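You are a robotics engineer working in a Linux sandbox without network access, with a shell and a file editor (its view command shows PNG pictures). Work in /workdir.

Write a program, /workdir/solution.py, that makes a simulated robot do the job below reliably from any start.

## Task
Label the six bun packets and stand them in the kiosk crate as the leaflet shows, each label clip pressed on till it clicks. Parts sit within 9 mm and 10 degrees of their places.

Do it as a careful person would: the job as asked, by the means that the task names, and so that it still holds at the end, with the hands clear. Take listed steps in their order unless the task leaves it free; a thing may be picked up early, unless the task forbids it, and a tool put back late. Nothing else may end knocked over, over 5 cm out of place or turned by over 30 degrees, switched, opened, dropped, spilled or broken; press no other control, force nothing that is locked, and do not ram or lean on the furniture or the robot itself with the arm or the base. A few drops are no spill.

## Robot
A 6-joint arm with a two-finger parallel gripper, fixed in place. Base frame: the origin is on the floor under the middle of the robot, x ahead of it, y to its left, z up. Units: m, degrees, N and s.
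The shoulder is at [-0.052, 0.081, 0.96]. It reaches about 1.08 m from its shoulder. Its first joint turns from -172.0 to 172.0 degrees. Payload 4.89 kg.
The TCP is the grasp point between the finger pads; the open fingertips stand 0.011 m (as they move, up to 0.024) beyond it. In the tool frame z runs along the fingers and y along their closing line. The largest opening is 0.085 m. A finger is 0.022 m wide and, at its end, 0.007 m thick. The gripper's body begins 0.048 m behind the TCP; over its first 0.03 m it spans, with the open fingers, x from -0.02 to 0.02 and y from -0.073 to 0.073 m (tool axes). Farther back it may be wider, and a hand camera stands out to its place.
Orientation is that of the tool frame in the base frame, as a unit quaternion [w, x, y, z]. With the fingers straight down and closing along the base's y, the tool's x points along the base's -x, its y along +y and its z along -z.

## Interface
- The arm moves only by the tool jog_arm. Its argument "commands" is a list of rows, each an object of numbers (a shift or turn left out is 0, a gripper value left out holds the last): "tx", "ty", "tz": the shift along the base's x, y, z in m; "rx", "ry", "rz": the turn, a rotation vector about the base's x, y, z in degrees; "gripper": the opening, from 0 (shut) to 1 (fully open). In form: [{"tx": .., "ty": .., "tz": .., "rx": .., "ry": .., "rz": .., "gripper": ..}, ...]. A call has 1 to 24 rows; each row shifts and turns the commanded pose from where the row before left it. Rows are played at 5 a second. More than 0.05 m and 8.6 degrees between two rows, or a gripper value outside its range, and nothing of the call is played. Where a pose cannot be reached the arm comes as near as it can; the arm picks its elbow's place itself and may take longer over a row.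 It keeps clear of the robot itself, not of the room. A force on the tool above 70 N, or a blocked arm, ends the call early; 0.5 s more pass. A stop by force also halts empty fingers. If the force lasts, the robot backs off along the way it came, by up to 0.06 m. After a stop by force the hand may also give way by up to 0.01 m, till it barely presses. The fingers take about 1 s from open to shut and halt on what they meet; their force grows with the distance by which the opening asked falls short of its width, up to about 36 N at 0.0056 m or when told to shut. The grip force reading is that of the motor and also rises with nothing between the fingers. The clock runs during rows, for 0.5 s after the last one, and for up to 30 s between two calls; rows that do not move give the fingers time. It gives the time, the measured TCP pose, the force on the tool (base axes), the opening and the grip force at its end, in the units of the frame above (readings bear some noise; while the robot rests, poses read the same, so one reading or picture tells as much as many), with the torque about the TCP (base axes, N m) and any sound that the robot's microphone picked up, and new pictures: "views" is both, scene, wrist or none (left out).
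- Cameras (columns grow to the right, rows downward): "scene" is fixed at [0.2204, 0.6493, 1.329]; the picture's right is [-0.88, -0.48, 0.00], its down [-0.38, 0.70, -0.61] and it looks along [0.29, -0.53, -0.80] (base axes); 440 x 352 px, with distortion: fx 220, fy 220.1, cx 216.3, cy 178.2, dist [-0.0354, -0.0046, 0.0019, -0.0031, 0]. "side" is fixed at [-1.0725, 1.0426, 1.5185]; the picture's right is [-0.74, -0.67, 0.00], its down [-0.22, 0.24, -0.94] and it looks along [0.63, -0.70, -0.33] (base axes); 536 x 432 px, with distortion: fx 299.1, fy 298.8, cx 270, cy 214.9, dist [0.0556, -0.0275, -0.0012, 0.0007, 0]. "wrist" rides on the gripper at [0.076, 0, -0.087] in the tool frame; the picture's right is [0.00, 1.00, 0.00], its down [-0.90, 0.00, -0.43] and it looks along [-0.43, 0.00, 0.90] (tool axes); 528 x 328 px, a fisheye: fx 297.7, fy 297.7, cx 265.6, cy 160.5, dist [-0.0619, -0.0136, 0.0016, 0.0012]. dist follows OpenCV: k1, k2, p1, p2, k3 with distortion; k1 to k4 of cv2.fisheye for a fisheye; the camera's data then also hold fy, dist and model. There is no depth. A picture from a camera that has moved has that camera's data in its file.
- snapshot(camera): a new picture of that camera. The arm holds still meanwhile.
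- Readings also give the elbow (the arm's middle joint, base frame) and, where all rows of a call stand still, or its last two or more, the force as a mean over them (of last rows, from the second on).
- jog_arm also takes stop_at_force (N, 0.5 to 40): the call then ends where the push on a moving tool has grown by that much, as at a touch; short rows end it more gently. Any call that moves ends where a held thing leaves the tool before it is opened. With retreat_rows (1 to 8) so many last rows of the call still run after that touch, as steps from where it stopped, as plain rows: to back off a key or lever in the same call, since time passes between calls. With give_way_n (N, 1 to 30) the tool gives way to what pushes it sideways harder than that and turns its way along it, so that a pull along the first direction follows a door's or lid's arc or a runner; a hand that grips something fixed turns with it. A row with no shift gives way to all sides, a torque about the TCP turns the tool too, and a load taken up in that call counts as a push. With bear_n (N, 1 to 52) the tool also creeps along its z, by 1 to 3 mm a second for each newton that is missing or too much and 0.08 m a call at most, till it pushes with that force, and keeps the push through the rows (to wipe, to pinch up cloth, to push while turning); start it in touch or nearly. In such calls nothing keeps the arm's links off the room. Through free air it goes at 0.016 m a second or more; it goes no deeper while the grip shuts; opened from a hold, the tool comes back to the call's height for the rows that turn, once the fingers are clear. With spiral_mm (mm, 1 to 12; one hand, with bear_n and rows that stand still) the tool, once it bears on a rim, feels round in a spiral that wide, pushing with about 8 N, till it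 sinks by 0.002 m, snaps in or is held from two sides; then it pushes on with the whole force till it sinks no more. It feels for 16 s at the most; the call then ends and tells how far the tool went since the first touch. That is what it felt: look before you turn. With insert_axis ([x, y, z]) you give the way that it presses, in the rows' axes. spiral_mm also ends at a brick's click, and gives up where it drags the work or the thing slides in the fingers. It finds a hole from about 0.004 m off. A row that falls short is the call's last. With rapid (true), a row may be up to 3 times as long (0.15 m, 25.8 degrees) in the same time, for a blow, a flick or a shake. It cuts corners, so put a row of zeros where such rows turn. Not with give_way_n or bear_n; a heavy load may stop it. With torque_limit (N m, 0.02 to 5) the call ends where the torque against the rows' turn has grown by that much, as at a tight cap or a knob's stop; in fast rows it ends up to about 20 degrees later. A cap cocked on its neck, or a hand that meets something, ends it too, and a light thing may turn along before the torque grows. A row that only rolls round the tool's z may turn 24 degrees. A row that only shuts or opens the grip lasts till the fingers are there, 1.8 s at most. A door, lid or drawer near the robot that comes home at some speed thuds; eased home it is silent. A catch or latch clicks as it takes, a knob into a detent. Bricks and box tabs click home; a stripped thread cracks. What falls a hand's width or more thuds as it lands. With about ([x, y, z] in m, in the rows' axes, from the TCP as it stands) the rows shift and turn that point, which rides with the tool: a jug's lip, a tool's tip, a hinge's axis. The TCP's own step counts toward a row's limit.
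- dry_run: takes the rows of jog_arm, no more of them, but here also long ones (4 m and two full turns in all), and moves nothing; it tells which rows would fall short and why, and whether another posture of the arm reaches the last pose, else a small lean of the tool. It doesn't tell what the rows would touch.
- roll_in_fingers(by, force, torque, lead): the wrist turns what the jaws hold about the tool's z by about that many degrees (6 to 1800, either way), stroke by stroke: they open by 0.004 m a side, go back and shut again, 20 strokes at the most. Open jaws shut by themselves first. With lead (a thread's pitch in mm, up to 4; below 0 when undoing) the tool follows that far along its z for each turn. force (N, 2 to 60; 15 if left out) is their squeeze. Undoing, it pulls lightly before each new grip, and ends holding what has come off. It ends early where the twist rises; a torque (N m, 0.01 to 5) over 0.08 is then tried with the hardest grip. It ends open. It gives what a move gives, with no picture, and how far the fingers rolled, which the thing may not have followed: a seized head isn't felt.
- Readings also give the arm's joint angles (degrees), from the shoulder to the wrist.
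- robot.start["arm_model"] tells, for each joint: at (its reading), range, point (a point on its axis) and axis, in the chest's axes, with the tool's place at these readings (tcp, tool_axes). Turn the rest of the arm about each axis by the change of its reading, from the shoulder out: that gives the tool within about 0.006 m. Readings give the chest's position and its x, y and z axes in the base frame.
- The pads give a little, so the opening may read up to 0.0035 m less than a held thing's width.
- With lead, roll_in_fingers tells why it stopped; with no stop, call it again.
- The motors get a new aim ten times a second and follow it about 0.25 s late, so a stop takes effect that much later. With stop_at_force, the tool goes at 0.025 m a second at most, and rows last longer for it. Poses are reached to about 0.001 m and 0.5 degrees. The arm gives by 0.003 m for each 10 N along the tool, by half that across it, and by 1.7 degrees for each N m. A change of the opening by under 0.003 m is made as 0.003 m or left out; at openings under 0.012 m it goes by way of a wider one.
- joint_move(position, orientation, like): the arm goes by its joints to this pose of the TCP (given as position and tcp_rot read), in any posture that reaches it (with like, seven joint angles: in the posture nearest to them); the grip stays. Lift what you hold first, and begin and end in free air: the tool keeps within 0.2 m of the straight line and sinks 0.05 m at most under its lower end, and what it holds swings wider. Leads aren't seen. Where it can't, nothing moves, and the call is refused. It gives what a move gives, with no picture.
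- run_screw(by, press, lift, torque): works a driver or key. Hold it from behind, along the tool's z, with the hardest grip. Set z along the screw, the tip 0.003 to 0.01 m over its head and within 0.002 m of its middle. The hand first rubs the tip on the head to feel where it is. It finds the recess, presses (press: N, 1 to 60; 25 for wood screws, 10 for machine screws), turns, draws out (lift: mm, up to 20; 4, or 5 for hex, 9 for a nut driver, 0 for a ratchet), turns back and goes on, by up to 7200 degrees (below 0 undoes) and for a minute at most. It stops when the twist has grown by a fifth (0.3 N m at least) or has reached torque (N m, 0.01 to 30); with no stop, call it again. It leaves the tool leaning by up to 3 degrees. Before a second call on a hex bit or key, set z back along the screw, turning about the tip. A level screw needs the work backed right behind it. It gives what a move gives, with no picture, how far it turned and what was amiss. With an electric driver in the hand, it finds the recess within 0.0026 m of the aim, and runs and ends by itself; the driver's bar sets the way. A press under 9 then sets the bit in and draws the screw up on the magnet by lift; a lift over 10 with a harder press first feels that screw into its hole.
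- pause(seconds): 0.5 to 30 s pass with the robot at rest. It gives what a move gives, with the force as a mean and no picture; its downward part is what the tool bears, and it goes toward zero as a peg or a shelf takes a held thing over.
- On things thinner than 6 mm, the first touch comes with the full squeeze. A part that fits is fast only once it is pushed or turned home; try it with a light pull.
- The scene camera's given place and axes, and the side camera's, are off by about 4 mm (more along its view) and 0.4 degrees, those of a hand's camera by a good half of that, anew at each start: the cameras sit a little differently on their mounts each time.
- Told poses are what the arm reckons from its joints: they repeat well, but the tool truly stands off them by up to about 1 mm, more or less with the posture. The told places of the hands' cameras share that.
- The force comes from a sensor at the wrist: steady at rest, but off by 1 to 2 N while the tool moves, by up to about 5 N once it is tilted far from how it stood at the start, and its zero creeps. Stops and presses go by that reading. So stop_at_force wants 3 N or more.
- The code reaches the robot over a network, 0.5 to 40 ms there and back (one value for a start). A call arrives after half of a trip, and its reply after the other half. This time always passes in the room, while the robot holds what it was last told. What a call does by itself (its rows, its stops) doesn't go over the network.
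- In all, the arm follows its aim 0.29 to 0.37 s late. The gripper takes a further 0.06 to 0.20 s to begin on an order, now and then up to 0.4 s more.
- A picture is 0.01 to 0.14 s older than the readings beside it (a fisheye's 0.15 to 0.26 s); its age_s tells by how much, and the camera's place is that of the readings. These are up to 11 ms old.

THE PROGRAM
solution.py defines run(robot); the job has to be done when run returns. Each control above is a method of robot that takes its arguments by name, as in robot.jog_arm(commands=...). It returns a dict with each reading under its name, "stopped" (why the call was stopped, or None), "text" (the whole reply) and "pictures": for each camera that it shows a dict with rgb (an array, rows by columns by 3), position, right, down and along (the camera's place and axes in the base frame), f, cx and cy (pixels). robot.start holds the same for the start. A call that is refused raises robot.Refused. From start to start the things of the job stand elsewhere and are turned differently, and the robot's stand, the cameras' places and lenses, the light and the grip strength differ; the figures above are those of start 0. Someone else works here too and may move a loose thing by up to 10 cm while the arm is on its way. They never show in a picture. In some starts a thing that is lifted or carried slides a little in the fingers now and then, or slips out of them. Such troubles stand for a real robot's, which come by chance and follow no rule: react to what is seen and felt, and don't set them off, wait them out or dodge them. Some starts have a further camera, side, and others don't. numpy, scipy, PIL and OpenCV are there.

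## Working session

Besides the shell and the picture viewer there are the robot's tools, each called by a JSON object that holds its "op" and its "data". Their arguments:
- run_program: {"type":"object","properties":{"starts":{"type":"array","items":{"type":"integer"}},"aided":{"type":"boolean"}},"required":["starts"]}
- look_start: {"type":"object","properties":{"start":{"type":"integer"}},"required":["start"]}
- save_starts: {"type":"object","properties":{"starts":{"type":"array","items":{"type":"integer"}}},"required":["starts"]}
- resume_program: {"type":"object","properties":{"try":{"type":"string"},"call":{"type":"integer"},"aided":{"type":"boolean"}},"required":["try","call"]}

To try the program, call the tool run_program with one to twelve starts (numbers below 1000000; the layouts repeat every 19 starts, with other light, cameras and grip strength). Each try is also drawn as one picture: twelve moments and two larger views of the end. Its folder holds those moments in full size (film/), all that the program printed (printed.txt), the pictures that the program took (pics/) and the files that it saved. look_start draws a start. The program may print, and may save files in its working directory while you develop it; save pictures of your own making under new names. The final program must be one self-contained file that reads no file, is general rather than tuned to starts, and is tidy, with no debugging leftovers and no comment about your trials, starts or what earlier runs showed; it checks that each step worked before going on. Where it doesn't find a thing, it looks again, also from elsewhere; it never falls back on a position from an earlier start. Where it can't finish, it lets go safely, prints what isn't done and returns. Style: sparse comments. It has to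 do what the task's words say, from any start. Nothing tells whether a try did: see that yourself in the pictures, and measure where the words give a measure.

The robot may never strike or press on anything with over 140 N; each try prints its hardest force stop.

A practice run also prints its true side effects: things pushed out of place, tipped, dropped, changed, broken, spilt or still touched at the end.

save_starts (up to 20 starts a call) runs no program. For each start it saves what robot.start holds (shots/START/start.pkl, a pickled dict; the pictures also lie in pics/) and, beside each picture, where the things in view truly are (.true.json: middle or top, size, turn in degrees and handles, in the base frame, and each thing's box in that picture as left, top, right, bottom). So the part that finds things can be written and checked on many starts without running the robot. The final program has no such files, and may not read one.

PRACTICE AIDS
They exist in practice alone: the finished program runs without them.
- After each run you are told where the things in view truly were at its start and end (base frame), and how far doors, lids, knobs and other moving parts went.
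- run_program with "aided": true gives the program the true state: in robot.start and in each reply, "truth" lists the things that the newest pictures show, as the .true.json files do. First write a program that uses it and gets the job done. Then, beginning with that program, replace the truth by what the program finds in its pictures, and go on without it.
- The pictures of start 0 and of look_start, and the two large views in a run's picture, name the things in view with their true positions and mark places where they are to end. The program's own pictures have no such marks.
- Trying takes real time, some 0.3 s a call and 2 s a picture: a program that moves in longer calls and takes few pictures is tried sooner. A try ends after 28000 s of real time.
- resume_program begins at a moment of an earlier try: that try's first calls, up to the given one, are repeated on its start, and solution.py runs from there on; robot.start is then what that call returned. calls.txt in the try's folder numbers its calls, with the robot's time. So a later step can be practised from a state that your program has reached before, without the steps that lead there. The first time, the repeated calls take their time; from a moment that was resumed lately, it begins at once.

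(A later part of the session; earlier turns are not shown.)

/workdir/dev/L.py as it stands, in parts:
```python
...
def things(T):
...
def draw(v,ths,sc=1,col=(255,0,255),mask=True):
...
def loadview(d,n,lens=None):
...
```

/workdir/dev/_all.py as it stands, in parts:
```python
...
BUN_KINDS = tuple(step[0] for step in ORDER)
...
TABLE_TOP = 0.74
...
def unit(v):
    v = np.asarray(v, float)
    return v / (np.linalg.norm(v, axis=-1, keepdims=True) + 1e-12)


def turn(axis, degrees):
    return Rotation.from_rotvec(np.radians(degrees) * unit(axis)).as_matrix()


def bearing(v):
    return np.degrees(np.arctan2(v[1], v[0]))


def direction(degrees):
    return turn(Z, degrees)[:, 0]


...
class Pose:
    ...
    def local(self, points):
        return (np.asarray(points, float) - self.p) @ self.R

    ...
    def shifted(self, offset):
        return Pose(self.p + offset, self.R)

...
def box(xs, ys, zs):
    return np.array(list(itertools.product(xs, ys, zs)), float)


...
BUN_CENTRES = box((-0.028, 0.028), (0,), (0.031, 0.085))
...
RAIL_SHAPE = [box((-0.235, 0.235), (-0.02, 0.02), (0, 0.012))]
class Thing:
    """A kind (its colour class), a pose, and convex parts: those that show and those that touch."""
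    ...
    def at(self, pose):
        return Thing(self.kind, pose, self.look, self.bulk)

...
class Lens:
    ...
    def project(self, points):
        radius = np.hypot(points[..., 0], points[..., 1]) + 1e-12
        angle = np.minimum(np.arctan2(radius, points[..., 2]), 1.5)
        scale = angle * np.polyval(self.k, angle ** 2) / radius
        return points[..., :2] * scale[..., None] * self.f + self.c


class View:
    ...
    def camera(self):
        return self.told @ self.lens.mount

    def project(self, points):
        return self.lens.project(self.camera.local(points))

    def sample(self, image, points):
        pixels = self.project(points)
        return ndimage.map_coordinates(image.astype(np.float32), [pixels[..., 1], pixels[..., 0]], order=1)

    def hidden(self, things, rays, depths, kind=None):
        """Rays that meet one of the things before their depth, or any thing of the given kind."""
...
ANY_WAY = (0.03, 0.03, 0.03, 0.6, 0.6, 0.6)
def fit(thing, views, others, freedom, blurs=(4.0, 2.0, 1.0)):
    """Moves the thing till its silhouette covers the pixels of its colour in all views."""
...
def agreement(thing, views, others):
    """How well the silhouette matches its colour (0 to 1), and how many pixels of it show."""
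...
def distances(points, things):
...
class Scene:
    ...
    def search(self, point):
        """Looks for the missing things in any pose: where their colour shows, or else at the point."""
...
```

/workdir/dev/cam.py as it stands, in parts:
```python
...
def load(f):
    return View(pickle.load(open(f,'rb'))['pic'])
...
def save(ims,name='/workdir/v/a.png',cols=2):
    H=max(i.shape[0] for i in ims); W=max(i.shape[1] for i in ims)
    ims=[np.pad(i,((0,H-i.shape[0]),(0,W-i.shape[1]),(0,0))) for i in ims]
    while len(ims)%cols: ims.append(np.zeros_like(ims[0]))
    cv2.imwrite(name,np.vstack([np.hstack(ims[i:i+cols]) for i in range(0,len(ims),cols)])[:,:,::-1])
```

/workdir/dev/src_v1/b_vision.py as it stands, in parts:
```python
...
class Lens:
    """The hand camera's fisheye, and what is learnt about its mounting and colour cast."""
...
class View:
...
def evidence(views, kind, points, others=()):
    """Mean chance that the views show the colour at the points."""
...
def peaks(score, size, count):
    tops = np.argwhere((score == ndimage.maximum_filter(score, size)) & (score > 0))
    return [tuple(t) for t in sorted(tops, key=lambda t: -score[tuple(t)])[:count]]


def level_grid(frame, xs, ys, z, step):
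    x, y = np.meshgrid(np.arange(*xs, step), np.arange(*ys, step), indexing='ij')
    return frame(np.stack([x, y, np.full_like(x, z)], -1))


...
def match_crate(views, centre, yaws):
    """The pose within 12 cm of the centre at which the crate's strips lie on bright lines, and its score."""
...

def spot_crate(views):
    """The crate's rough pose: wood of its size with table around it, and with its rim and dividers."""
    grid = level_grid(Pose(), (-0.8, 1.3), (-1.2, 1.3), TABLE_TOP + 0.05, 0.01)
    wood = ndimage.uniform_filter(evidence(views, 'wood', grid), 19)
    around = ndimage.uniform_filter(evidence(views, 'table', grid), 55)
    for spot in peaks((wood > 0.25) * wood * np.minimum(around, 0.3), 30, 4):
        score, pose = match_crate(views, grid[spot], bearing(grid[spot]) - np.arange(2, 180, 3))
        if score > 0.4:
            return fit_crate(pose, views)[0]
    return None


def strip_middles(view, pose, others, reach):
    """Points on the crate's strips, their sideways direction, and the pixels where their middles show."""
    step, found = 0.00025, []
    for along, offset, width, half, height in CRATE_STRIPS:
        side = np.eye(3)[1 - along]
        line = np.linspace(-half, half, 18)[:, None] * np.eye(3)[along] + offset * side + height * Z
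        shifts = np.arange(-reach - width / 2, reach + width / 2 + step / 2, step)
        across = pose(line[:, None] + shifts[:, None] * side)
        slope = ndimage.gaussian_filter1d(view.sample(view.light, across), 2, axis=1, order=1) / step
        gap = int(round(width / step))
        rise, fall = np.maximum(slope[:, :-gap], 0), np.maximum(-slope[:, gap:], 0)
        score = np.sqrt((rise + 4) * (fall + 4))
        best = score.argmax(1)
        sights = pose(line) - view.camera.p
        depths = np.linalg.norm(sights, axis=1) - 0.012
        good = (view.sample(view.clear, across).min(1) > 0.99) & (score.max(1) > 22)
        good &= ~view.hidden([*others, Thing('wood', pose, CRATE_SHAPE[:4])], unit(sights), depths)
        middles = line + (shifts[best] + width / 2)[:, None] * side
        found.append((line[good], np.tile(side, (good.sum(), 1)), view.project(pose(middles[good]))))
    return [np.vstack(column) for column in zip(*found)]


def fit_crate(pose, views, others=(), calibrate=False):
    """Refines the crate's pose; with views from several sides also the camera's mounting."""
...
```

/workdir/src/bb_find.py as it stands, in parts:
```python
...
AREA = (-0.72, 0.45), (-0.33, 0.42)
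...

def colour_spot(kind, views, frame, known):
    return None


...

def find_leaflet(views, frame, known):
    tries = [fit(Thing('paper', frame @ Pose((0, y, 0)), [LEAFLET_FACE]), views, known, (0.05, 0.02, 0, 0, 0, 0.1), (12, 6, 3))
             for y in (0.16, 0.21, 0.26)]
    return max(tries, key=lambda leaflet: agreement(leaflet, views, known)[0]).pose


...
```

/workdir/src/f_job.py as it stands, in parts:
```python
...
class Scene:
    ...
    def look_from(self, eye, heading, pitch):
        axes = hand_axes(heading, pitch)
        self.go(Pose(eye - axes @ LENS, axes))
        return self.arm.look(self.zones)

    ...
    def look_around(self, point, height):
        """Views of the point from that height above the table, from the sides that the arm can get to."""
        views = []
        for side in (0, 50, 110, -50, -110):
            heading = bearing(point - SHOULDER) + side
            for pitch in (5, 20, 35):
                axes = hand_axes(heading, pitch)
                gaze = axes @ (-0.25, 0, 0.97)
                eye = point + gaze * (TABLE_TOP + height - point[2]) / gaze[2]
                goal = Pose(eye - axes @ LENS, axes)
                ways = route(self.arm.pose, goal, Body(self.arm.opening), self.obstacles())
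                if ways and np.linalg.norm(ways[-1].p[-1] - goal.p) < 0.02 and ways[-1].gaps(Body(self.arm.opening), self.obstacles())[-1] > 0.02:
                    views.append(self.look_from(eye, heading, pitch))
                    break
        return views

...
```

View /workdir/v/a.png

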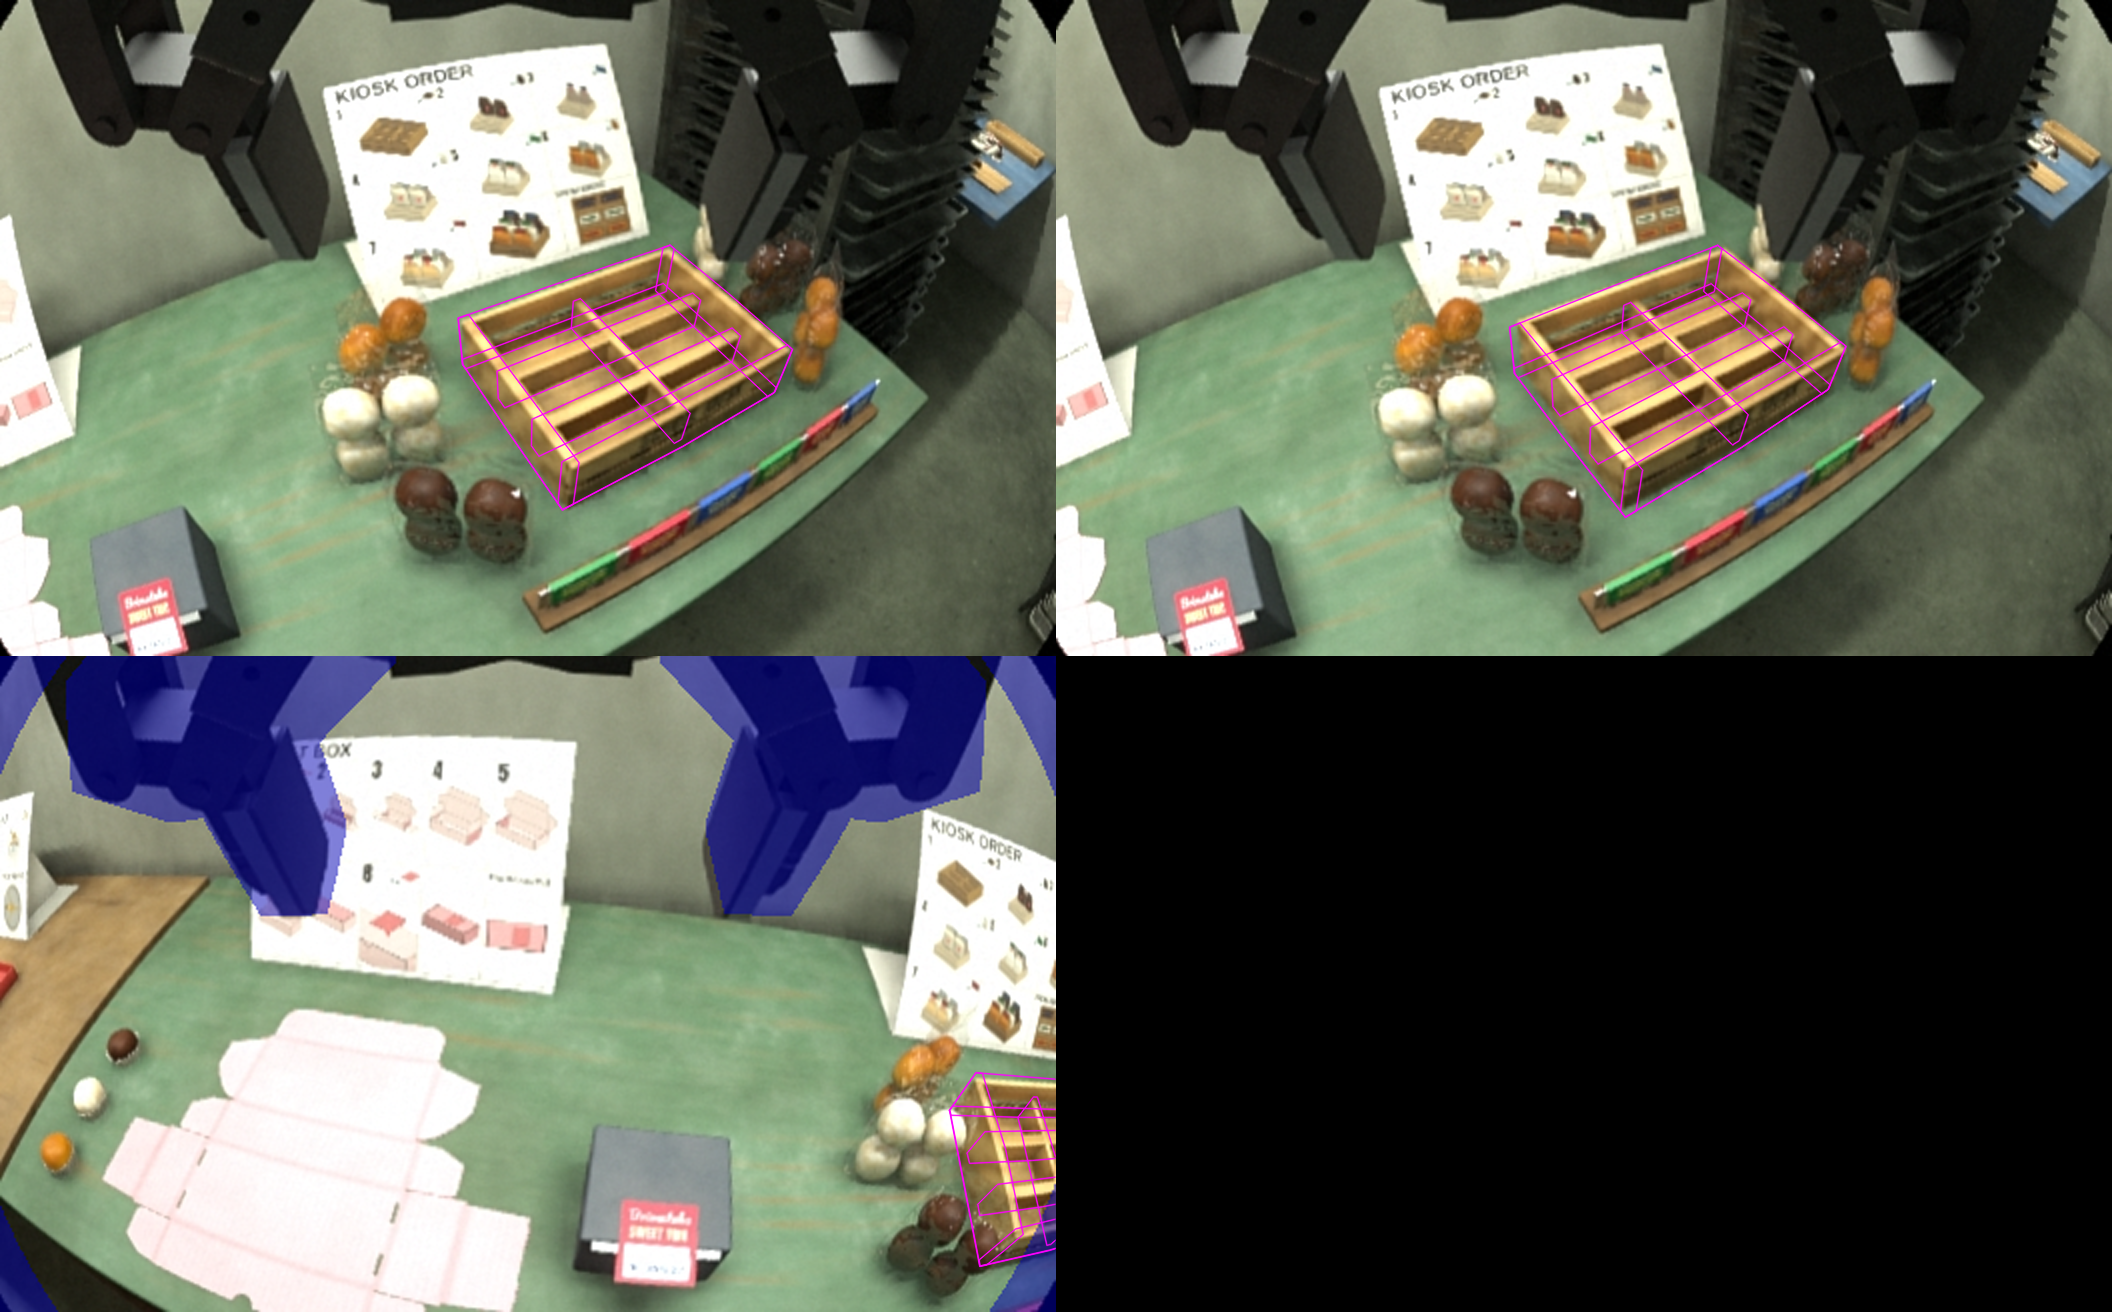

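```bash
cd /workdir && python3 - <<'E'
import re
p='src/b_vision.py'; s=open(p).read()
a=s.index('def spot_crate'); b=s.index('def strip_middles')
s=s[:a]+'''def spot_crate(view):
    """The crate's rough pose: wood of its size with table around it, and with its rim and dividers."""
    grid = level_grid(Pose(), (-0.8, 1.3), (-1.2, 1.3), TABLE_TOP + 0.05, 0.01)
    wood = ndimage.uniform_filter(evidence([view], 'wood', grid), 19)
    around = ndimage.uniform_filter(evidence([view], 'table', grid), 55)
    for spot in peaks((wood > 0.2) * wood * np.minimum(around, 0.3), 30, 3):
        score, pose = match_crate([view], grid[spot], bearing(grid[spot]) - np.arange(2, 180, 3))
        if score > 0.25:
            pose, hits, marks = fit_crate(pose, [view])
            if hits > max(70, 0.75 * marks):
                return pose
    return None


'''+s[b:]
open(p,'w').write(s)
p='src/f_job.py'; s=open(p).read()
s=s.replace('''        views = []
        for heading in (55, 15, 90, -25, 35, 125, -60):
            views.append(self.look_from(0.42 * direction(heading) + 1.22 * Z, heading, 22))
            pose = spot_crate(views) if len(views) > 1 else None
''','''        for heading in (55, 20, 85, -15, 40, 5, 70, -45):
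            pose = spot_crate(self.look_from(0.42 * direction(heading) + 1.22 * Z, heading, 22))
''')
open(p,'w').write(s)
E
cd dev && cat > t30.py <<'E'
from L import *
import re
for d in sorted(glob.glob('/workdir/runs/01[234]_start*')):
    lens=None; out=[]
    try: ref=pickle.load(open(d+'/v009.pkl','rb'))['things'][0]
    except Exception as e: ref=None
    for k in (1,2):
        D=pickle.load(open(f'{d}/v{k:03d}.pkl','rb')); lens=lens or Lens(D['pic'])
        v=View(D['pic'],lens,Pose(D['p'],D['R']),D['opening'],{})
        grid = level_grid(Pose(), (-0.8, 1.3), (-1.2, 1.3), TABLE_TOP + 0.05, 0.01)
        wood = ndimage.uniform_filter(evidence([v], 'wood', grid), 19)
        around = ndimage.uniform_filter(evidence([v], 'table', grid), 55)
        for spot in peaks((wood > 0.2) * wood * np.minimum(around, 0.3), 30, 3):
            score, pose = match_crate([v], grid[spot], bearing(grid[spot]) - np.arange(2, 180, 3))
            if score>0.15:
                pose,hits,marks=fit_crate(pose,[v]); out.append(f'v{k} {score:.2f} {hits}/{marks} e{np.linalg.norm(pose.p-ref[1])*1000 if ref else -1:.0f}')
    print(d[-12:],ref and round(bearing(ref[1])),out,flush=True)
E
python3 t30.py
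```

```text
s/012_start0 19 ['v1 0.71 107/107 e4', 'v2 0.83 122/122 e3']
s/012_start1 18 ['v1 0.45 100/100 e4', 'v2 0.61 122/122 e3']
s/012_start2 19 ['v1 0.67 107/107 e7', 'v2 0.78 122/122 e3']
s/012_start3 15 ['v1 0.43 82/82 e3', 'v2 0.66 117/117 e5']
s/012_start4 19 ['v1 0.49 107/107 e6', 'v2 0.65 122/122 e5']
s/012_start5 59 ['v1 0.68 123/123 e1', 'v2 0.46 66/66 e3']
/013_start10 18 ['v1 0.69 106/106 e3', 'v2 0.86 122/122 e1']
/013_start11 13 ['v1 0.52 83/83 e3', 'v2 0.70 122/122 e4']
/013_start12 7 ['v1 0.19 33/33 e48', 'v2 0.69 119/119 e3']
/013_start13 7 ['v1 0.24 37/37 e53', 'v2 0.69 120/120 e2']
/013_start14 19 ['v1 0.67 112/112 e0', 'v2 0.74 123/123 e1']
/013_start15 13 ['v1 0.53 85/85 e3', 'v2 0.73 121/121 e1']
/013_start16 19 ['v1 0.55 110/110 e2', 'v2 0.77 122/122 e1']
/013_start18 16 ['v1 0.56 92/92 e6', 'v2 0.76 123/123 e5']
/013_start19 19 ['v1 0.61 108/108 e5', 'v2 0.80 122/122 e5']
s/013_start6 21 ['v1 0.66 116/116 e2', 'v2 0.66 122/122 e4']
s/013_start8 7 ['v1 0.23 35/35 e51', 'v2 0.69 120/120 e3']
s/013_start9 15 ['v1 0.48 88/88 e2', 'v2 0.67 122/122 e3']
/014_start21 19 ['v1 0.43 107/107 e8', 'v2 0.55 122/122 e6']
/014_start22 15 ['v1 0.46 89/89 e2', 'v2 0.70 117/117 e2']
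/014_start24 59 ['v1 0.80 114/123 e4', 'v2 0.48 67/67 e1']
/014_start25 21 ['v1 0.52 115/115 e3', 'v2 0.69 122/122 e3']
/014_start32 None ['v1 0.25 46/47 e-1', 'v2 0.43 116/117 e-1']
/014_start33 19 ['v1 0.71 109/109 e2', 'v2 0.81 122/122 e1']
```

```bash
cd /workdir/runs && for s in 21 22 24 25 33; do echo == $s; grep -E "DROP|-> survey" 014_start$s/log.txt | cut -c1-170 | head -8; done; grep -B3 -A3 "left the tool" 01[23]_*/log.txt | cut -c1-260
```

```text
== 21
[36]   -> survey missing [] placed 0 crate [0.8333 0.2916 0.74  ] -45.0 mount [-0.001   0.0014 -0.0019] cpu 15
[63]    DROP cocoa [0.6352 0.3906 1.0956]
[365]   -> survey missing ['cocoa', 'sugared', 'golden'] placed 0 crate [0.8332 0.2915 0.74  ] -45.0 mount [-0.001   0.0014 -0.0019] cpu 228
[414]    DROP cocoa [0.9639 0.1228 1.0381]
[684]   -> survey missing ['cocoa', 'sugared', 'golden'] placed 0 crate [0.8333 0.2916 0.74  ] -45.0 mount [-0.001   0.0014 -0.0019] cpu 201
[1017]   -> survey missing ['cocoa', 'sugared', 'golden'] placed 1 crate [0.8333 0.2917 0.74  ] -45.0 mount [-0.001   0.0014 -0.0019] cpu 198
[1343]   -> survey missing ['cocoa', 'sugared', 'golden'] placed 1 crate [0.8331 0.2916 0.74  ] -45.0 mount [-0.001   0.0014 -0.0019] cpu 243
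[1666]   -> survey missing ['cocoa', 'sugared', 'golden'] placed 1 crate [0.8333 0.2916 0.74  ] -45.0 mount [-0.001   0.0014 -0.0019] cpu 233
== 22
[36]   -> survey missing [] placed 0 crate [0.8338 0.2194 0.7402] -45.0 mount [ 0.0013  0.0003 -0.003 ] cpu 14
[67]    DROP cocoa [0.6503 0.3428 1.0954]
[94]   -> survey missing [] placed 0 crate [0.8338 0.2195 0.74  ] -45.0 mount [ 0.0013  0.0003 -0.003 ] cpu 8
[144]   -> survey missing [] placed 0 crate [0.8339 0.2195 0.74  ] -45.0 mount [ 0.0013  0.0003 -0.003 ] cpu 9
[194]   -> survey missing [] placed 0 crate [0.8339 0.2196 0.74  ] -45.0 mount [ 0.0013  0.0003 -0.003 ] cpu 9
[246]   -> survey missing [] placed 0 crate [0.8337 0.2195 0.74  ] -45.0 mount [ 0.0013  0.0003 -0.003 ] cpu 9
== 24
[34]   -> survey missing [] placed 0 crate [0.3848 0.6443 0.74  ] -0.1 mount [ 0.0032 -0.0024  0.0035] cpu 13
[61]    DROP cocoa [0.1283 0.608  1.0945]
[86]   -> survey missing [] placed 0 crate [0.3848 0.6443 0.74  ] -0.0 mount [ 0.0032 -0.0024  0.0035] cpu 9
[237]    DROP blue [0.3531 0.6887 0.971 ]
[460]   -> survey missing ['blue'] placed 2 crate [0.3848 0.6445 0.74  ] -0.0 mount [ 0.0032 -0.0024  0.0035] cpu 80
[699]   -> survey missing ['blue'] placed 2 crate [0.3849 0.6443 0.74  ] -0.0 mount [ 0.0032 -0.0024  0.0035] cpu 81
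[940]   -> survey missing ['blue'] placed 2 crate [0.3848 0.6445 0.74  ] -0.0 mount [ 0.0032 -0.0024  0.0035] cpu 82
[1185]   -> survey missing ['blue'] placed 2 crate [0.3847 0.6444 0.74  ] -0.0 mount [ 0.0032 -0.0024  0.0035] cpu 85
== 25
[35]   -> survey missing [] placed 0 crate [0.7631 0.2888 0.7401] -45.0 mount [ 0.0023  0.0015 -0.0009] cpu 15
[248]    DROP sugared [0.9557 0.1851 1.0607]
[275]   -> survey missing [] placed 3 crate [0.7633 0.2889 0.74  ] -45.0 mount [ 0.0023  0.0015 -0.0009] 
[317]   -> survey missing [] placed 3 crate [0.7633 0.289  0.74  ] -45.0 mount [ 0.0023  0.0015 -0.0009] 
[360]   -> survey missing [] placed 3 crate [0.7633 0.289  0.74  ] -45.0 mount [ 0.0023  0.0015 -0.0009] 
[402]   -> survey missing [] placed 3 crate [0.7633 0.289  0.74  ] -45.0 mount [ 0.0023  0.0015 -0.0009] cpu 9
== 33
[35]   -> survey missing [] placed 0 crate [0.7275 0.2541 0.7401] -45.1 mount [-0.002  -0.0026  0.0028] cpu 14
[300]    DROP green [0.7445 0.1611 0.9706]
[505]   -> survey missing ['green'] placed 4 crate [0.7279 0.2542 0.74  ] -45.1 mount [-0.002  -0.0026  0.0028] cpu 51
[761]   -> survey missing ['green'] placed 4 crate [0.7276 0.2543 0.74  ] -45.1 mount [-0.002  -0.0026  0.0028] cpu 50
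[976]   -> survey missing ['green'] placed 4 crate [0.7278 0.2543 0.74  ] -45.1 mount [-0.002  -0.0026  0.0028] cpu 49
[1193]   -> survey missing ['green'] placed 4 crate [0.7277 0.2542 0.74  ] -45.1 mount [-0.002  -0.0026  0.0028] cpu 52
[1412]   -> survey missing ['green'] placed 4 crate [0.7277 0.2542 0.74  ] -45.1 mount [-0.002  -0.0026  0.0028] cpu 54
012_start2/log.txt-[416] check red@[0.614 0.225 0.792] view
012_start2/log.txt-[416]   -> check moved [-0.4  0.5  0. ] 0.2 true-est [ 0.4 -0.4  0. ] yaw -0.5 tilt 0/0.0
012_start2/log.txt-[421]   -> take width 0.0084 F [ 0.01  0.   -0.14]
012_start2/log.txt:[424]    reply ['heard: thud', 'stopped in row 11: the held thing left the tool; the commanded pose is now the measured one'] [0.7657 0.2071 0.9717] [ 0.5 -0.9  0.1]
012_start2/log.txt-[424]   !! label the arm did not arrive
012_start2/log.txt-[424] end
--
013_start11/log.txt-[54] check sugared@[1.047 0.109 0.74 ] view
013_start11/log.txt-[54]   -> check moved [-1.  -0.7  0. ] -1.9 true-est [ 0.  -0.7  0. ] yaw 1.2 tilt 0/0.0
013_start11/log.txt-[62]   -> take width 0.002 F [ 0.91  0.37 -0.41]
013_start11/log.txt:[76]    reply ['stopped in row 13: the held thing left the tool; the commanded pose is now the measured one'] [0.497  0.6837 0.9406] [1.5 0.3 0. ]
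013_start11/log.txt-[76]   !! set_aside the arm did not arrive
013_start11/log.txt-[76] survey
013_start11/log.txt-[87]    view 10
--
013_start16/log.txt-[297] check sugared@[0.525 0.345 0.74 ] view
013_start16/log.txt-[297]   -> check moved [-1.2  0.1  0. ] -0.9 true-est [ 0.8 -1.  -0. ] yaw 1.3 tilt 0/0.0
013_start16/log.txt-[305]   -> take width 0.0019 F [-0.01  0.05  0.57]
013_start16/log.txt:[306]    reply ['stopped in row 5: the held thing left the tool; the commanded pose is now the measured one'] [0.5255 0.3459 1.0375] [-0.7  0.  -0.3]
013_start16/log.txt-[306]   !! fill the arm did not arrive
013_start16/log.txt-[306] survey
013_start16/log.txt-[318]    view 24
```

```bash
cd /workdir/runs && for s in 21 22 25 33; do echo == $s; grep -vE "^\[[0-9]+\]    view" 014_start$s/log.txt | grep -A9 DROP | cut -c1-150 | head -14;  grep -A12 DROP 014_start$s/log.txt | grep view | head -8 | tr '\n' ' '; echo; done
```

```text
== 21
[63]    DROP cocoa [0.6352 0.3906 1.0956]
[64]   !! carry dropped on purpose
[64]   !! fill dropped on purpose
[64] free_hand
[64] survey
[72]    OFF golden bun packet [0.799, 0.68, 0.761] yaw 143.0 tilt 90 by 0.133
[72]    OFF sugared bun packet [0.762, 0.548, 0.773] yaw 143.0 tilt 80 by 0.105
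[72]    OFF cocoa bun packet [0.646, 0.467, 0.773] yaw -36.0 tilt 80 by 0.493
[90] search [0.6352 0.3906 0.74  ]
[127]   -> search missing ['cocoa', 'sugared'] last ['golden@[0.766 0.637 0.74 ]'] cpu 25
--
[414]    DROP cocoa [0.9639 0.1228 1.0381]
[416]   !! carry dropped on purpose
[416]   !! fill dropped on purpose
[72]    view 10 [76]    view 11 [79]    view 12 [82]    view 13 [86]    view 14 [424]    view 43 [428]    view 44 [431]    view 45 
== 22
[67]    DROP cocoa [0.6503 0.3428 1.0954]
[69]   !! carry dropped on purpose
[69]   !! fill dropped on purpose
[69] free_hand
[69] survey
[75]    OFF sugared bun packet [0.68, 0.391, 0.819] yaw -59.0 tilt 0 by 0.022
[75]    OFF cocoa bun packet [0.593, 0.311, 0.797] yaw -135.0 tilt 90 by 0.483
[94]   -> survey missing [] placed 0 crate [0.8338 0.2195 0.74  ] -45.0 mount [ 0.0013  0.0003 -0.003 ] cpu 8
[94] fill (0.069, 0.072)
[94] take cocoa@[0.608 0.327 0.74 ] pitch 10 open 0.034 mis 0 cost 5 to [0.934 0.222 0.748]
[75]    view 10 [79]    view 11 [82]    view 12 [85]    view 13 [89]    view 14 [94]    view 15 
== 25
[248]    DROP sugared [0.9557 0.1851 1.0607]
[250]   !! carry dropped on purpose
[250]   !! fill dropped on purpose
[250] free_hand
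[250] survey
[257]    OFF sugared bun packet [1.062, 0.222, 0.761] yaw -45.0 tilt 90 by 0.260
[275]   -> survey missing [] placed 3 crate [0.7633 0.2889 0.74  ] -45.0 mount [ 0.0023  0.0015 -0.0009] 
[275] fill (-0.069, 0.0)
[275] take sugared@[1.009 0.191 0.74 ] pitch 35 open 0.034 mis 0 cost 15 to [0.715 0.338 0.748]
[292]   !! sight a sugared packet has been moved
[257]    view 22 [261]    view 23 [264]    view 24 [267]    view 25 [270]    view 26 [275]    view 27 
== 33
[300]    DROP green [0.7445 0.1611 0.9706]
[302]   !! carry dropped on purpose
[302]   !! label dropped on purpose
[302] free_hand
[302] survey
[310]    OFF green label clip [0.683, 0.076, 0.744] yaw -44.0 tilt 94 by 0.249
[328] search [0.7445 0.1611 0.74  ]
[355]   -> search missing ['green'] last ['golden@[ 0.853 -0.003  0.74 ]'] 
[355] search [0.5879 0.5376 0.74  ]
[382]   -> search missing ['green'] last ['golden@[ 0.853 -0.003  0.74 ]'] 
[310]    view 25 [314]    view 26 [317]    view 27 [320]    view 28 [324]    view 29 [328]    view 30 
```

```bash
cd /workdir/dev && cat >> L.py <<'E'
def crop(v,point,half=70,sc=3,ths=(),img=None):
    im=draw(v,ths,sc,mask=False)[::-1,::-1] if img is None else cv2.resize(img,None,fx=sc,fy=sc,interpolation=cv2.INTER_CUBIC)
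    c=(v.project(np.array(point,float))*sc).astype(int); h=half*sc
    im=np.pad(im,((h,h),(h,h))+((0,0),)*(im.ndim-2)); c=np.clip(c,0,np.array(v.lens.size)*sc)
    return im[c[1]:c[1]+2*h,c[0]:c[0]+2*h][::-1,::-1].copy()
E
cat > t31.py <<'E'
from L import *
ims=[]
for d,p,ns in (('014_start21',[0.799,0.68,0.761],range(15,25)),('014_start22',[0.593,0.311,0.797],range(9,16)),('014_start25',[1.062,0.222,0.761],range(21,28))):
    vs=[loadview('/workdir/runs/'+d,n) for n in ns]
    vs=[v for v in vs if v.sample(v.clear,np.array([p]))[0]>0.9]
    vs.sort(key=lambda v:np.linalg.norm(v.camera.p-p))
    ims+=[crop(v,p,85,2) for v in (vs*4)[:4]]
save(ims,cols=4)
E
python3 t31.py
```

```text
(no output)
```

View /workdir/v/a.png

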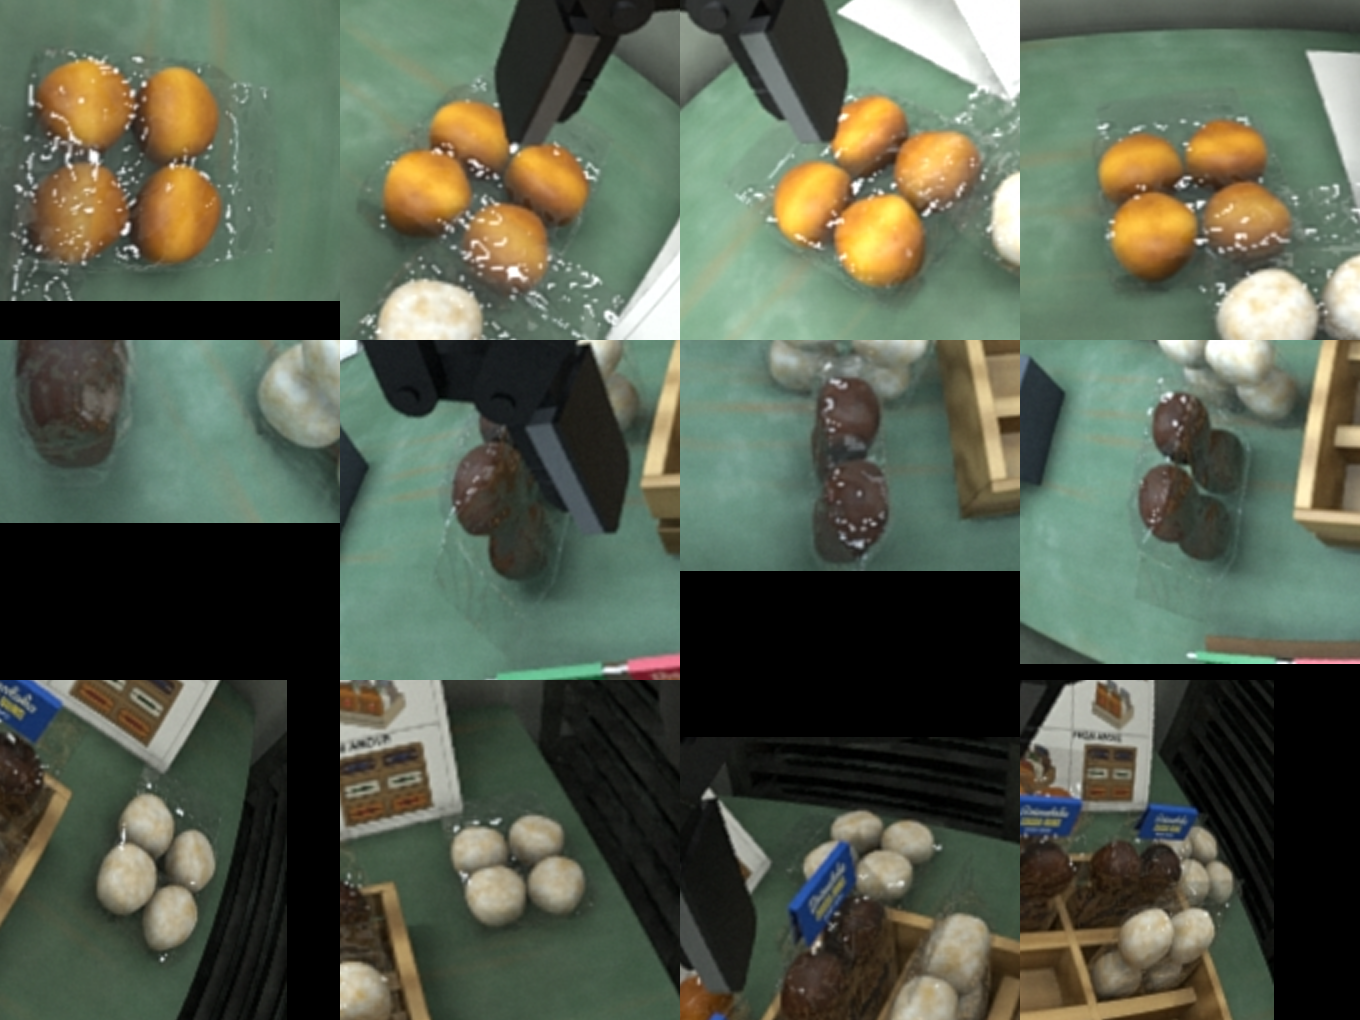

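```bash
cd /workdir/dev && cat > t31.py <<'E'
from L import *
ims=[]
for d,p,ns in (('014_start33',[0.683, 0.076, 0.744],range(24,50)),):
    vs=[loadview('/workdir/runs/'+d,n) for n in ns]
    vs=[v for v in vs if v.sample(v.clear,np.array([p]))[0]>0.9]
    vs.sort(key=lambda v:np.linalg.norm(v.camera.p-p)); print([round(np.linalg.norm(v.camera.p-p),2) for v in vs])
    ims+=[crop(v,p,40,4) for v in (vs*4)[:4]]
for d,p,ns in (('014_start24',None,range(20,45)),):
    vs=[loadview('/workdir/runs/'+d,n) for n in ns]
    p=[t for v in vs[8:] for t in v.truth if 'blue' in t['name'] and t['tilt']>5][0]; print(p); p=p['centre']
    vs=[v for v in vs[4:] if v.sample(v.clear,np.array([p]))[0]>0.9]
    vs.sort(key=lambda v:np.linalg.norm(v.camera.p-p))
    ims+=[crop(v,p,40,4) for v in (vs*4)[:4]]
save(ims,cols=4)
E
python3 t31.py
```

```text
[np.float64(0.21), np.float64(0.29), np.float64(0.29), np.float64(0.3), np.float64(0.31), np.float64(0.31), np.float64(0.33), np.float64(0.33), np.float64(0.34), np.float64(0.35), np.float64(0.36), np.float64(0.36), np.float64(0.39), np.float64(0.39), np.float64(0.41), np.float64(0.45), np.float64(0.55), np.float64(0.59), np.float64(0.65)]
{'name': 'blue label clip', 'centre': [0.423, 0.652, 0.772], 'size': [0.062, 0.01, 0.03], 'yaw': -90.0, 'tilt': 93, 'foot_top_z': [0.746, 0.797]}
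```

View /workdir/v/a.png

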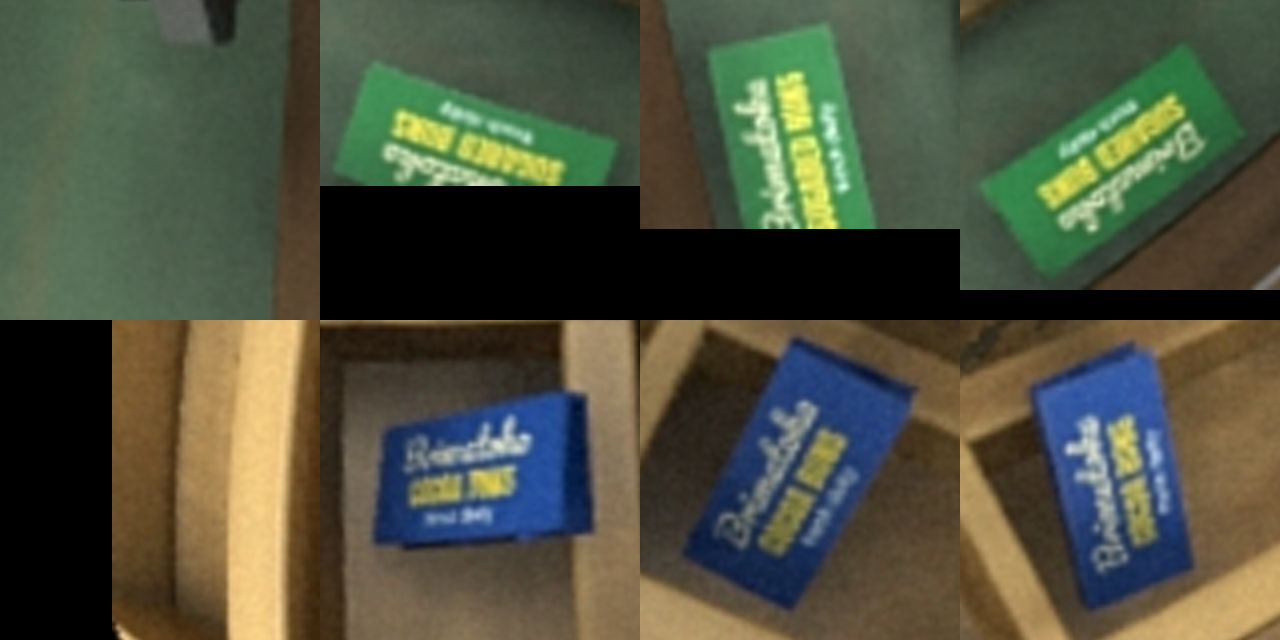

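```bash
cd /workdir && python3 - <<'E'
p='src/bb_find.py'; s=open(p).read()
a=s.index('def colour_spot'); b=s.index('def find_leaflet')
s=s[:a]+'''def colour_spots(kind, views, frame, known, kept_free):
    """Where the colour shows on the table or in the crate, apart from the known things."""
    grid = np.stack([level_grid(frame, *AREA, z, 0.008) for z in (0.005, 0.025, 0.05, 0.085)])
    score = ndimage.uniform_filter(evidence(views, kind, grid, known), (1, 3, 3))
    score[(score < 0.25) | (distances(grid, known + kept_free) < 0.002)] = 0
    return [grid[spot] for spot in peaks(score, (7, 19, 19), 3)]


def find_stray(kind, spot, views, known):
    """The thing near the spot, in whatever pose it has come to rest, but for the turns that look alike."""
    middle = Thing(kind, Pose()).middle
    marks = (BUN_CENTRES if kind in BUN_KINDS else box((-0.024, 0.024), (0,), (-0.007, -0.023))) - middle
    ticks = np.arange(-24, 25) * 0.005
    volume = evidence(views, kind, (spot + box(ticks, ticks, ticks)).reshape(49, 49, 49, 3), known)
    volume = ndimage.gaussian_filter(volume ** 2, 2.0 if kind in BUN_KINDS else 0.7)
    middles = box(*[ticks[10:39:2]] * 3)
    rated = []
    for R in Rotation.random(500, random_state=0).as_matrix():
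        cells = np.round((middles[:, None] + marks @ R.T) / 0.005).astype(int) + 24
        score = volume[tuple(cells.T)].prod(0)
        rated.append((-score.max(), len(rated), Pose(spot + middles[score.argmax()] - R @ middle, R)))
    tries = [fit(Thing(kind, pose), views, known, ANY_WAY, (6.0, 3.0, 1.5)) for _, _, pose in sorted(rated)[:4]]
    stray = max(tries, key=lambda thing: agreement(thing, views, known)[0])
    match, pixels = agreement(stray, views, known)
    return stray if match > 0.5 and pixels > 800 else None


def look_alikes(thing, known):
    """The thing in each pose that shows the same silhouette and that there is room for."""
    middle = Thing(thing.kind, Pose()).middle
    found = []
    for angle in range(0, 360, 90 if thing.kind in BUN_KINDS else 180):
        pose = thing.pose @ Pose(middle, turn(Y, angle)) @ Pose(-middle)
        corners = pose(np.vstack(thing.bulk))
        sunk = TABLE_TOP - corners[:, 2].min()
        if abs(sunk) < 0.007:
            pose = pose.shifted(sunk * Z)
        if sunk < 0.015 and distances(corners, known).min() > -0.012:
            found.append(thing.at(pose))
    return found


def top_sign(thing, views, known):
    """Greater with the thing's top at the right end: a clear fin ruffles the table behind it, a clip bears white script."""
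    packet = thing.kind in BUN_KINDS
    xs, zs = (np.linspace(-0.052, 0.052, 50), np.linspace(0.13, 0.158, 15)) if packet else (
        np.linspace(-0.018, 0.018, 30), np.linspace(-0.012, -0.005, 8))
    total, weight = 0.0, 0.1
    for view in views:
        side = 0 if packet else 0.003 * np.sign(thing.pose.local(view.camera.p)[1])
        points = thing.pose(box(xs, (side,), zs))
        sights = points - view.camera.p
        shows = view.sample(view.clear, points) * np.abs(unit(sights) @ thing.pose.R[:, 1])
        shows[view.hidden(known, unit(sights), np.linalg.norm(sights, axis=1))] = 0
        if packet:
            shows *= view.sample(ndimage.minimum_filter(ndimage.median_filter(view.chance['table'], 7), 7), points)
            image = np.minimum(np.abs(view.light - cv2.GaussianBlur(view.light, (0, 0), 2)), 0.08)
        else:
            image = view.rgb.min(-1) / 255
        total, weight = total + (shows * view.sample(image, points)).mean(), weight + shows.mean()
    return total / weight


'''+s[b:]
open(p,'w').write(s)
E
cd dev && cat > t32.py <<'E'
from L import *
import sys
ims=[]
for d,sv,more,kinds in (('014_start21',range(9,15),range(15,25),('cocoa','sugared','golden')),('014_start22',range(9,15),range(15,16),('cocoa',)),('014_start25',range(21,27),range(27,28),('sugared',)),('014_start33',range(24,30),range(30,35),('green',)),('014_start24',None,None,('blue',))):
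    if sv is None:
        L=open('/workdir/runs/'+d+'/log.txt').read(); n=int(re.search(r'DROP blue.*?view (\d+)',L,re.S).group(1)); sv=range(n,n+6); more=range(n+6,n+11)
    v0=loadview('/workdir/runs/'+d,sv[0]); vs=[v0]+[loadview('/workdir/runs/'+d,n,v0.lens) for n in [*sv[1:],*more]]
    truth=[t for v in vs for t in v.truth or []]
    known=[t for t in v0.things if t.kind=='wood' or t.look is RAIL_SHAPE or any(np.linalg.norm(q['centre']-t.pose([0,0,0.079 if t.kind in BUN_KINDS else -0.015]))<0.03 and q['tilt']<5 for q in truth)]
    print(d,len(known),{(t['name'][:6],tuple(t['centre']),t['tilt']) for t in truth if t.get('tilt',0)>5 and ('clip' in t['name'] or 'packet' in t['name'])})
    for kind in kinds:
        t0=time.time(); spots=colour_spots(kind,vs[:6],v0.site,known,v0.fixtures); print(' ',kind,np.round(spots,3).tolist(),round(time.time()-t0,1))
        for spot in spots:
            t0=time.time(); near=[v for v in vs if v.sample(v.clear,spot[None])[0]>0.9]; near.sort(key=lambda v:np.linalg.norm(v.camera.p-spot)); near=near[:6]
            s=find_stray(kind,spot,near,known); print('   ',s and (s.middle,agreement(s,near,known)),round(time.time()-t0,1))
            if s:
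                al=look_alikes(s,known); sg=[top_sign(t,near,known) for t in al]
                for t,g in zip(al,sg): print('      ',t.pose([0,0,0.079 if t.kind in BUN_KINDS else -0.015]).round(3),round(t.pose.tilt),round(g,4))
                b=al[int(np.argmax(sg))]; known.append(b)
                ims+=[crop(v,s.middle,85 if kind in BUN_KINDS else 42,2 if kind in BUN_KINDS else 4,[b,Thing(kind,b.pose,b.bulk[-1:])])[:336,:336] for v in near[:1]]
                break
save(ims,cols=4)
E
python3 t32.py
```

```text
014_start21 14 {('cocoa ', (0.646, 0.467, 0.773), 80), ('golden', (0.799, 0.68, 0.761), 90), ('sugare', (0.762, 0.548, 0.773), 80)}
  cocoa [[0.673, 0.454, 0.79], [0.977, -0.034, 0.825], [1.086, 0.356, 0.825]] 0.4
    (array([0.6322, 0.4499, 0.7685]), (np.float64(0.7152258270321187), 33616)) 3.3Traceback (most recent call last):
  File "/workdir/dev/t32.py", line 19, in <module>
    b=al[int(np.argmax(sg))]; known.append(b)
             ~~~~~~~~~^^^^
    return _wrapfunc(a, 'argmax', axis=axis, out=out, **kwds)
    return _wrapit(obj, method, *args, **kwds)
    result = getattr(arr, method)(*args, **kwds)
ValueError: attempt to get argmax of an empty sequence
```

View /workdir/v/a.png

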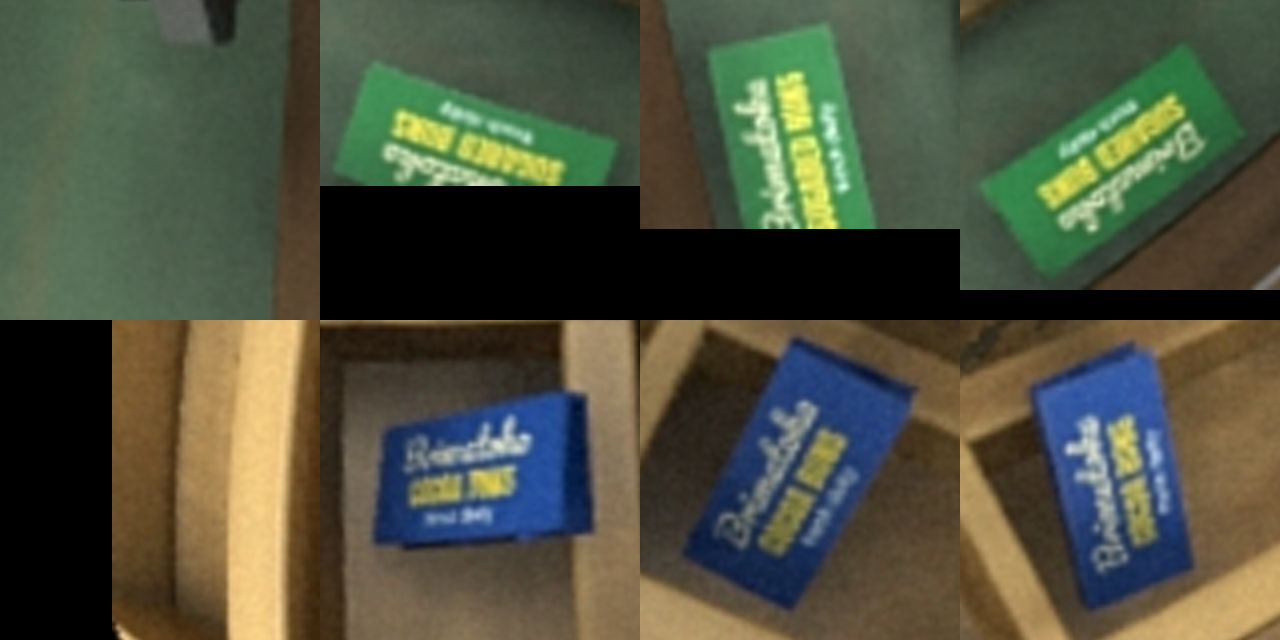

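```bash
cd /workdir/dev && sed -i "s/range(9,15),range(15,25)/range(10,16),range(16,26)/; s/range(9,15),range(15,16)/range(10,16),range(16,17)/; s/range(21,27),range(27,28)/range(22,28),range(28,29)/; s/range(24,30),range(30,35)/range(25,31),range(31,36)/" t32.py && python3 t32.py
```

```text
014_start21 11 {('golden', (0.799, 0.68, 0.761), 90), ('sugare', (0.762, 0.548, 0.773), 80), ('cocoa ', (0.646, 0.467, 0.773), 80)}
  cocoa [[0.639, 0.42, 0.745], [0.977, -0.034, 0.825], [1.086, 0.356, 0.825]] 0.3
    (array([0.6323, 0.45  , 0.7705]), (np.float64(0.9203856375967744), 40052)) 3.0
       [0.645 0.467 0.774] 81 0.0329
       [0.649 0.438 0.77 ] 91 0.0072
       [0.62  0.433 0.766] 99 0.0042
       [0.615 0.462 0.77 ] 89 0.0062
  sugared [[0.746, 0.482, 0.765], [0.928, 0.527, 0.765], [0.493, 0.975, 0.765]] 0.3
    (array([0.7464, 0.5316, 0.7726]), (np.float64(0.939312364471577), 36627)) 2.9
       [0.73  0.544 0.771] 91 0.0077
       [0.759 0.548 0.775] 81 0.029
       [0.763 0.519 0.772] 89 0.0052
       [0.734 0.515 0.767] 99 0.0083
  golden [[0.826, 0.674, 0.765], [1.007, 0.447, 0.79], [1.097, 0.356, 0.765]] 0.4
    (array([0.7844, 0.6645, 0.7636]), (np.float64(0.8835092029693623), 27669)) 2.6
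       [0.802 0.652 0.766] 88 0.0116
       [0.797 0.682 0.764] 92 0.0125
       [0.767 0.677 0.764] 92 0.0077
014_start22 13 {('cocoa ', (0.593, 0.311, 0.797), 90)}
  cocoa [[0.584, 0.309, 0.825], [1.037, 0.296, 0.79], [1.03, -0.038, 0.825]] 0.4
    (array([0.6078, 0.3269, 0.7981]), (np.float64(0.8876004428108396), 14070)) 1.9
       [0.593 0.312 0.798] 91 0.01
       [0.622 0.342 0.798] 89 0.0
       [0.608 0.326 0.82 ] 2 0.0104
014_start25 13 {('sugare', (1.062, 0.222, 0.761), 90)}
  sugared [[1.013, 0.201, 0.765], [0.427, 0.972, 0.765], [0.845, 0.552, 0.765]] 0.4
    (array([1.0454, 0.2051, 0.7626]), (np.float64(0.9778238679987175), 11314)) 2.7
       [1.06  0.19  0.765] 88 0.0157
       [1.061 0.22  0.764] 91 0.0186
       [1.031 0.22  0.763] 92 0.0093
       [1.03  0.191 0.764] 89 0.0108
014_start33 13 {('green ', (0.683, 0.076, 0.744), 94)}
  green [[0.692, 0.072, 0.745]] 0.4
    (array([0.6821, 0.0766, 0.7448]), (np.float64(0.9669528949360238), 7275)) 1.8
       [0.682 0.077 0.749] 79 0.3007
       [0.682 0.077 0.747] 101 0.4252
014_start24 13 {('blue l', (0.423, 0.652, 0.772), 93)}
  blue [[0.419, 0.659, 0.79]] 0.4
    (array([0.4224, 0.6513, 0.7715]), (np.float64(0.9964398910435026), 6866)) 2.2
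       [0.422 0.651 0.772] 92 0.4042
       [0.422 0.651 0.765] 88 0.3311
```

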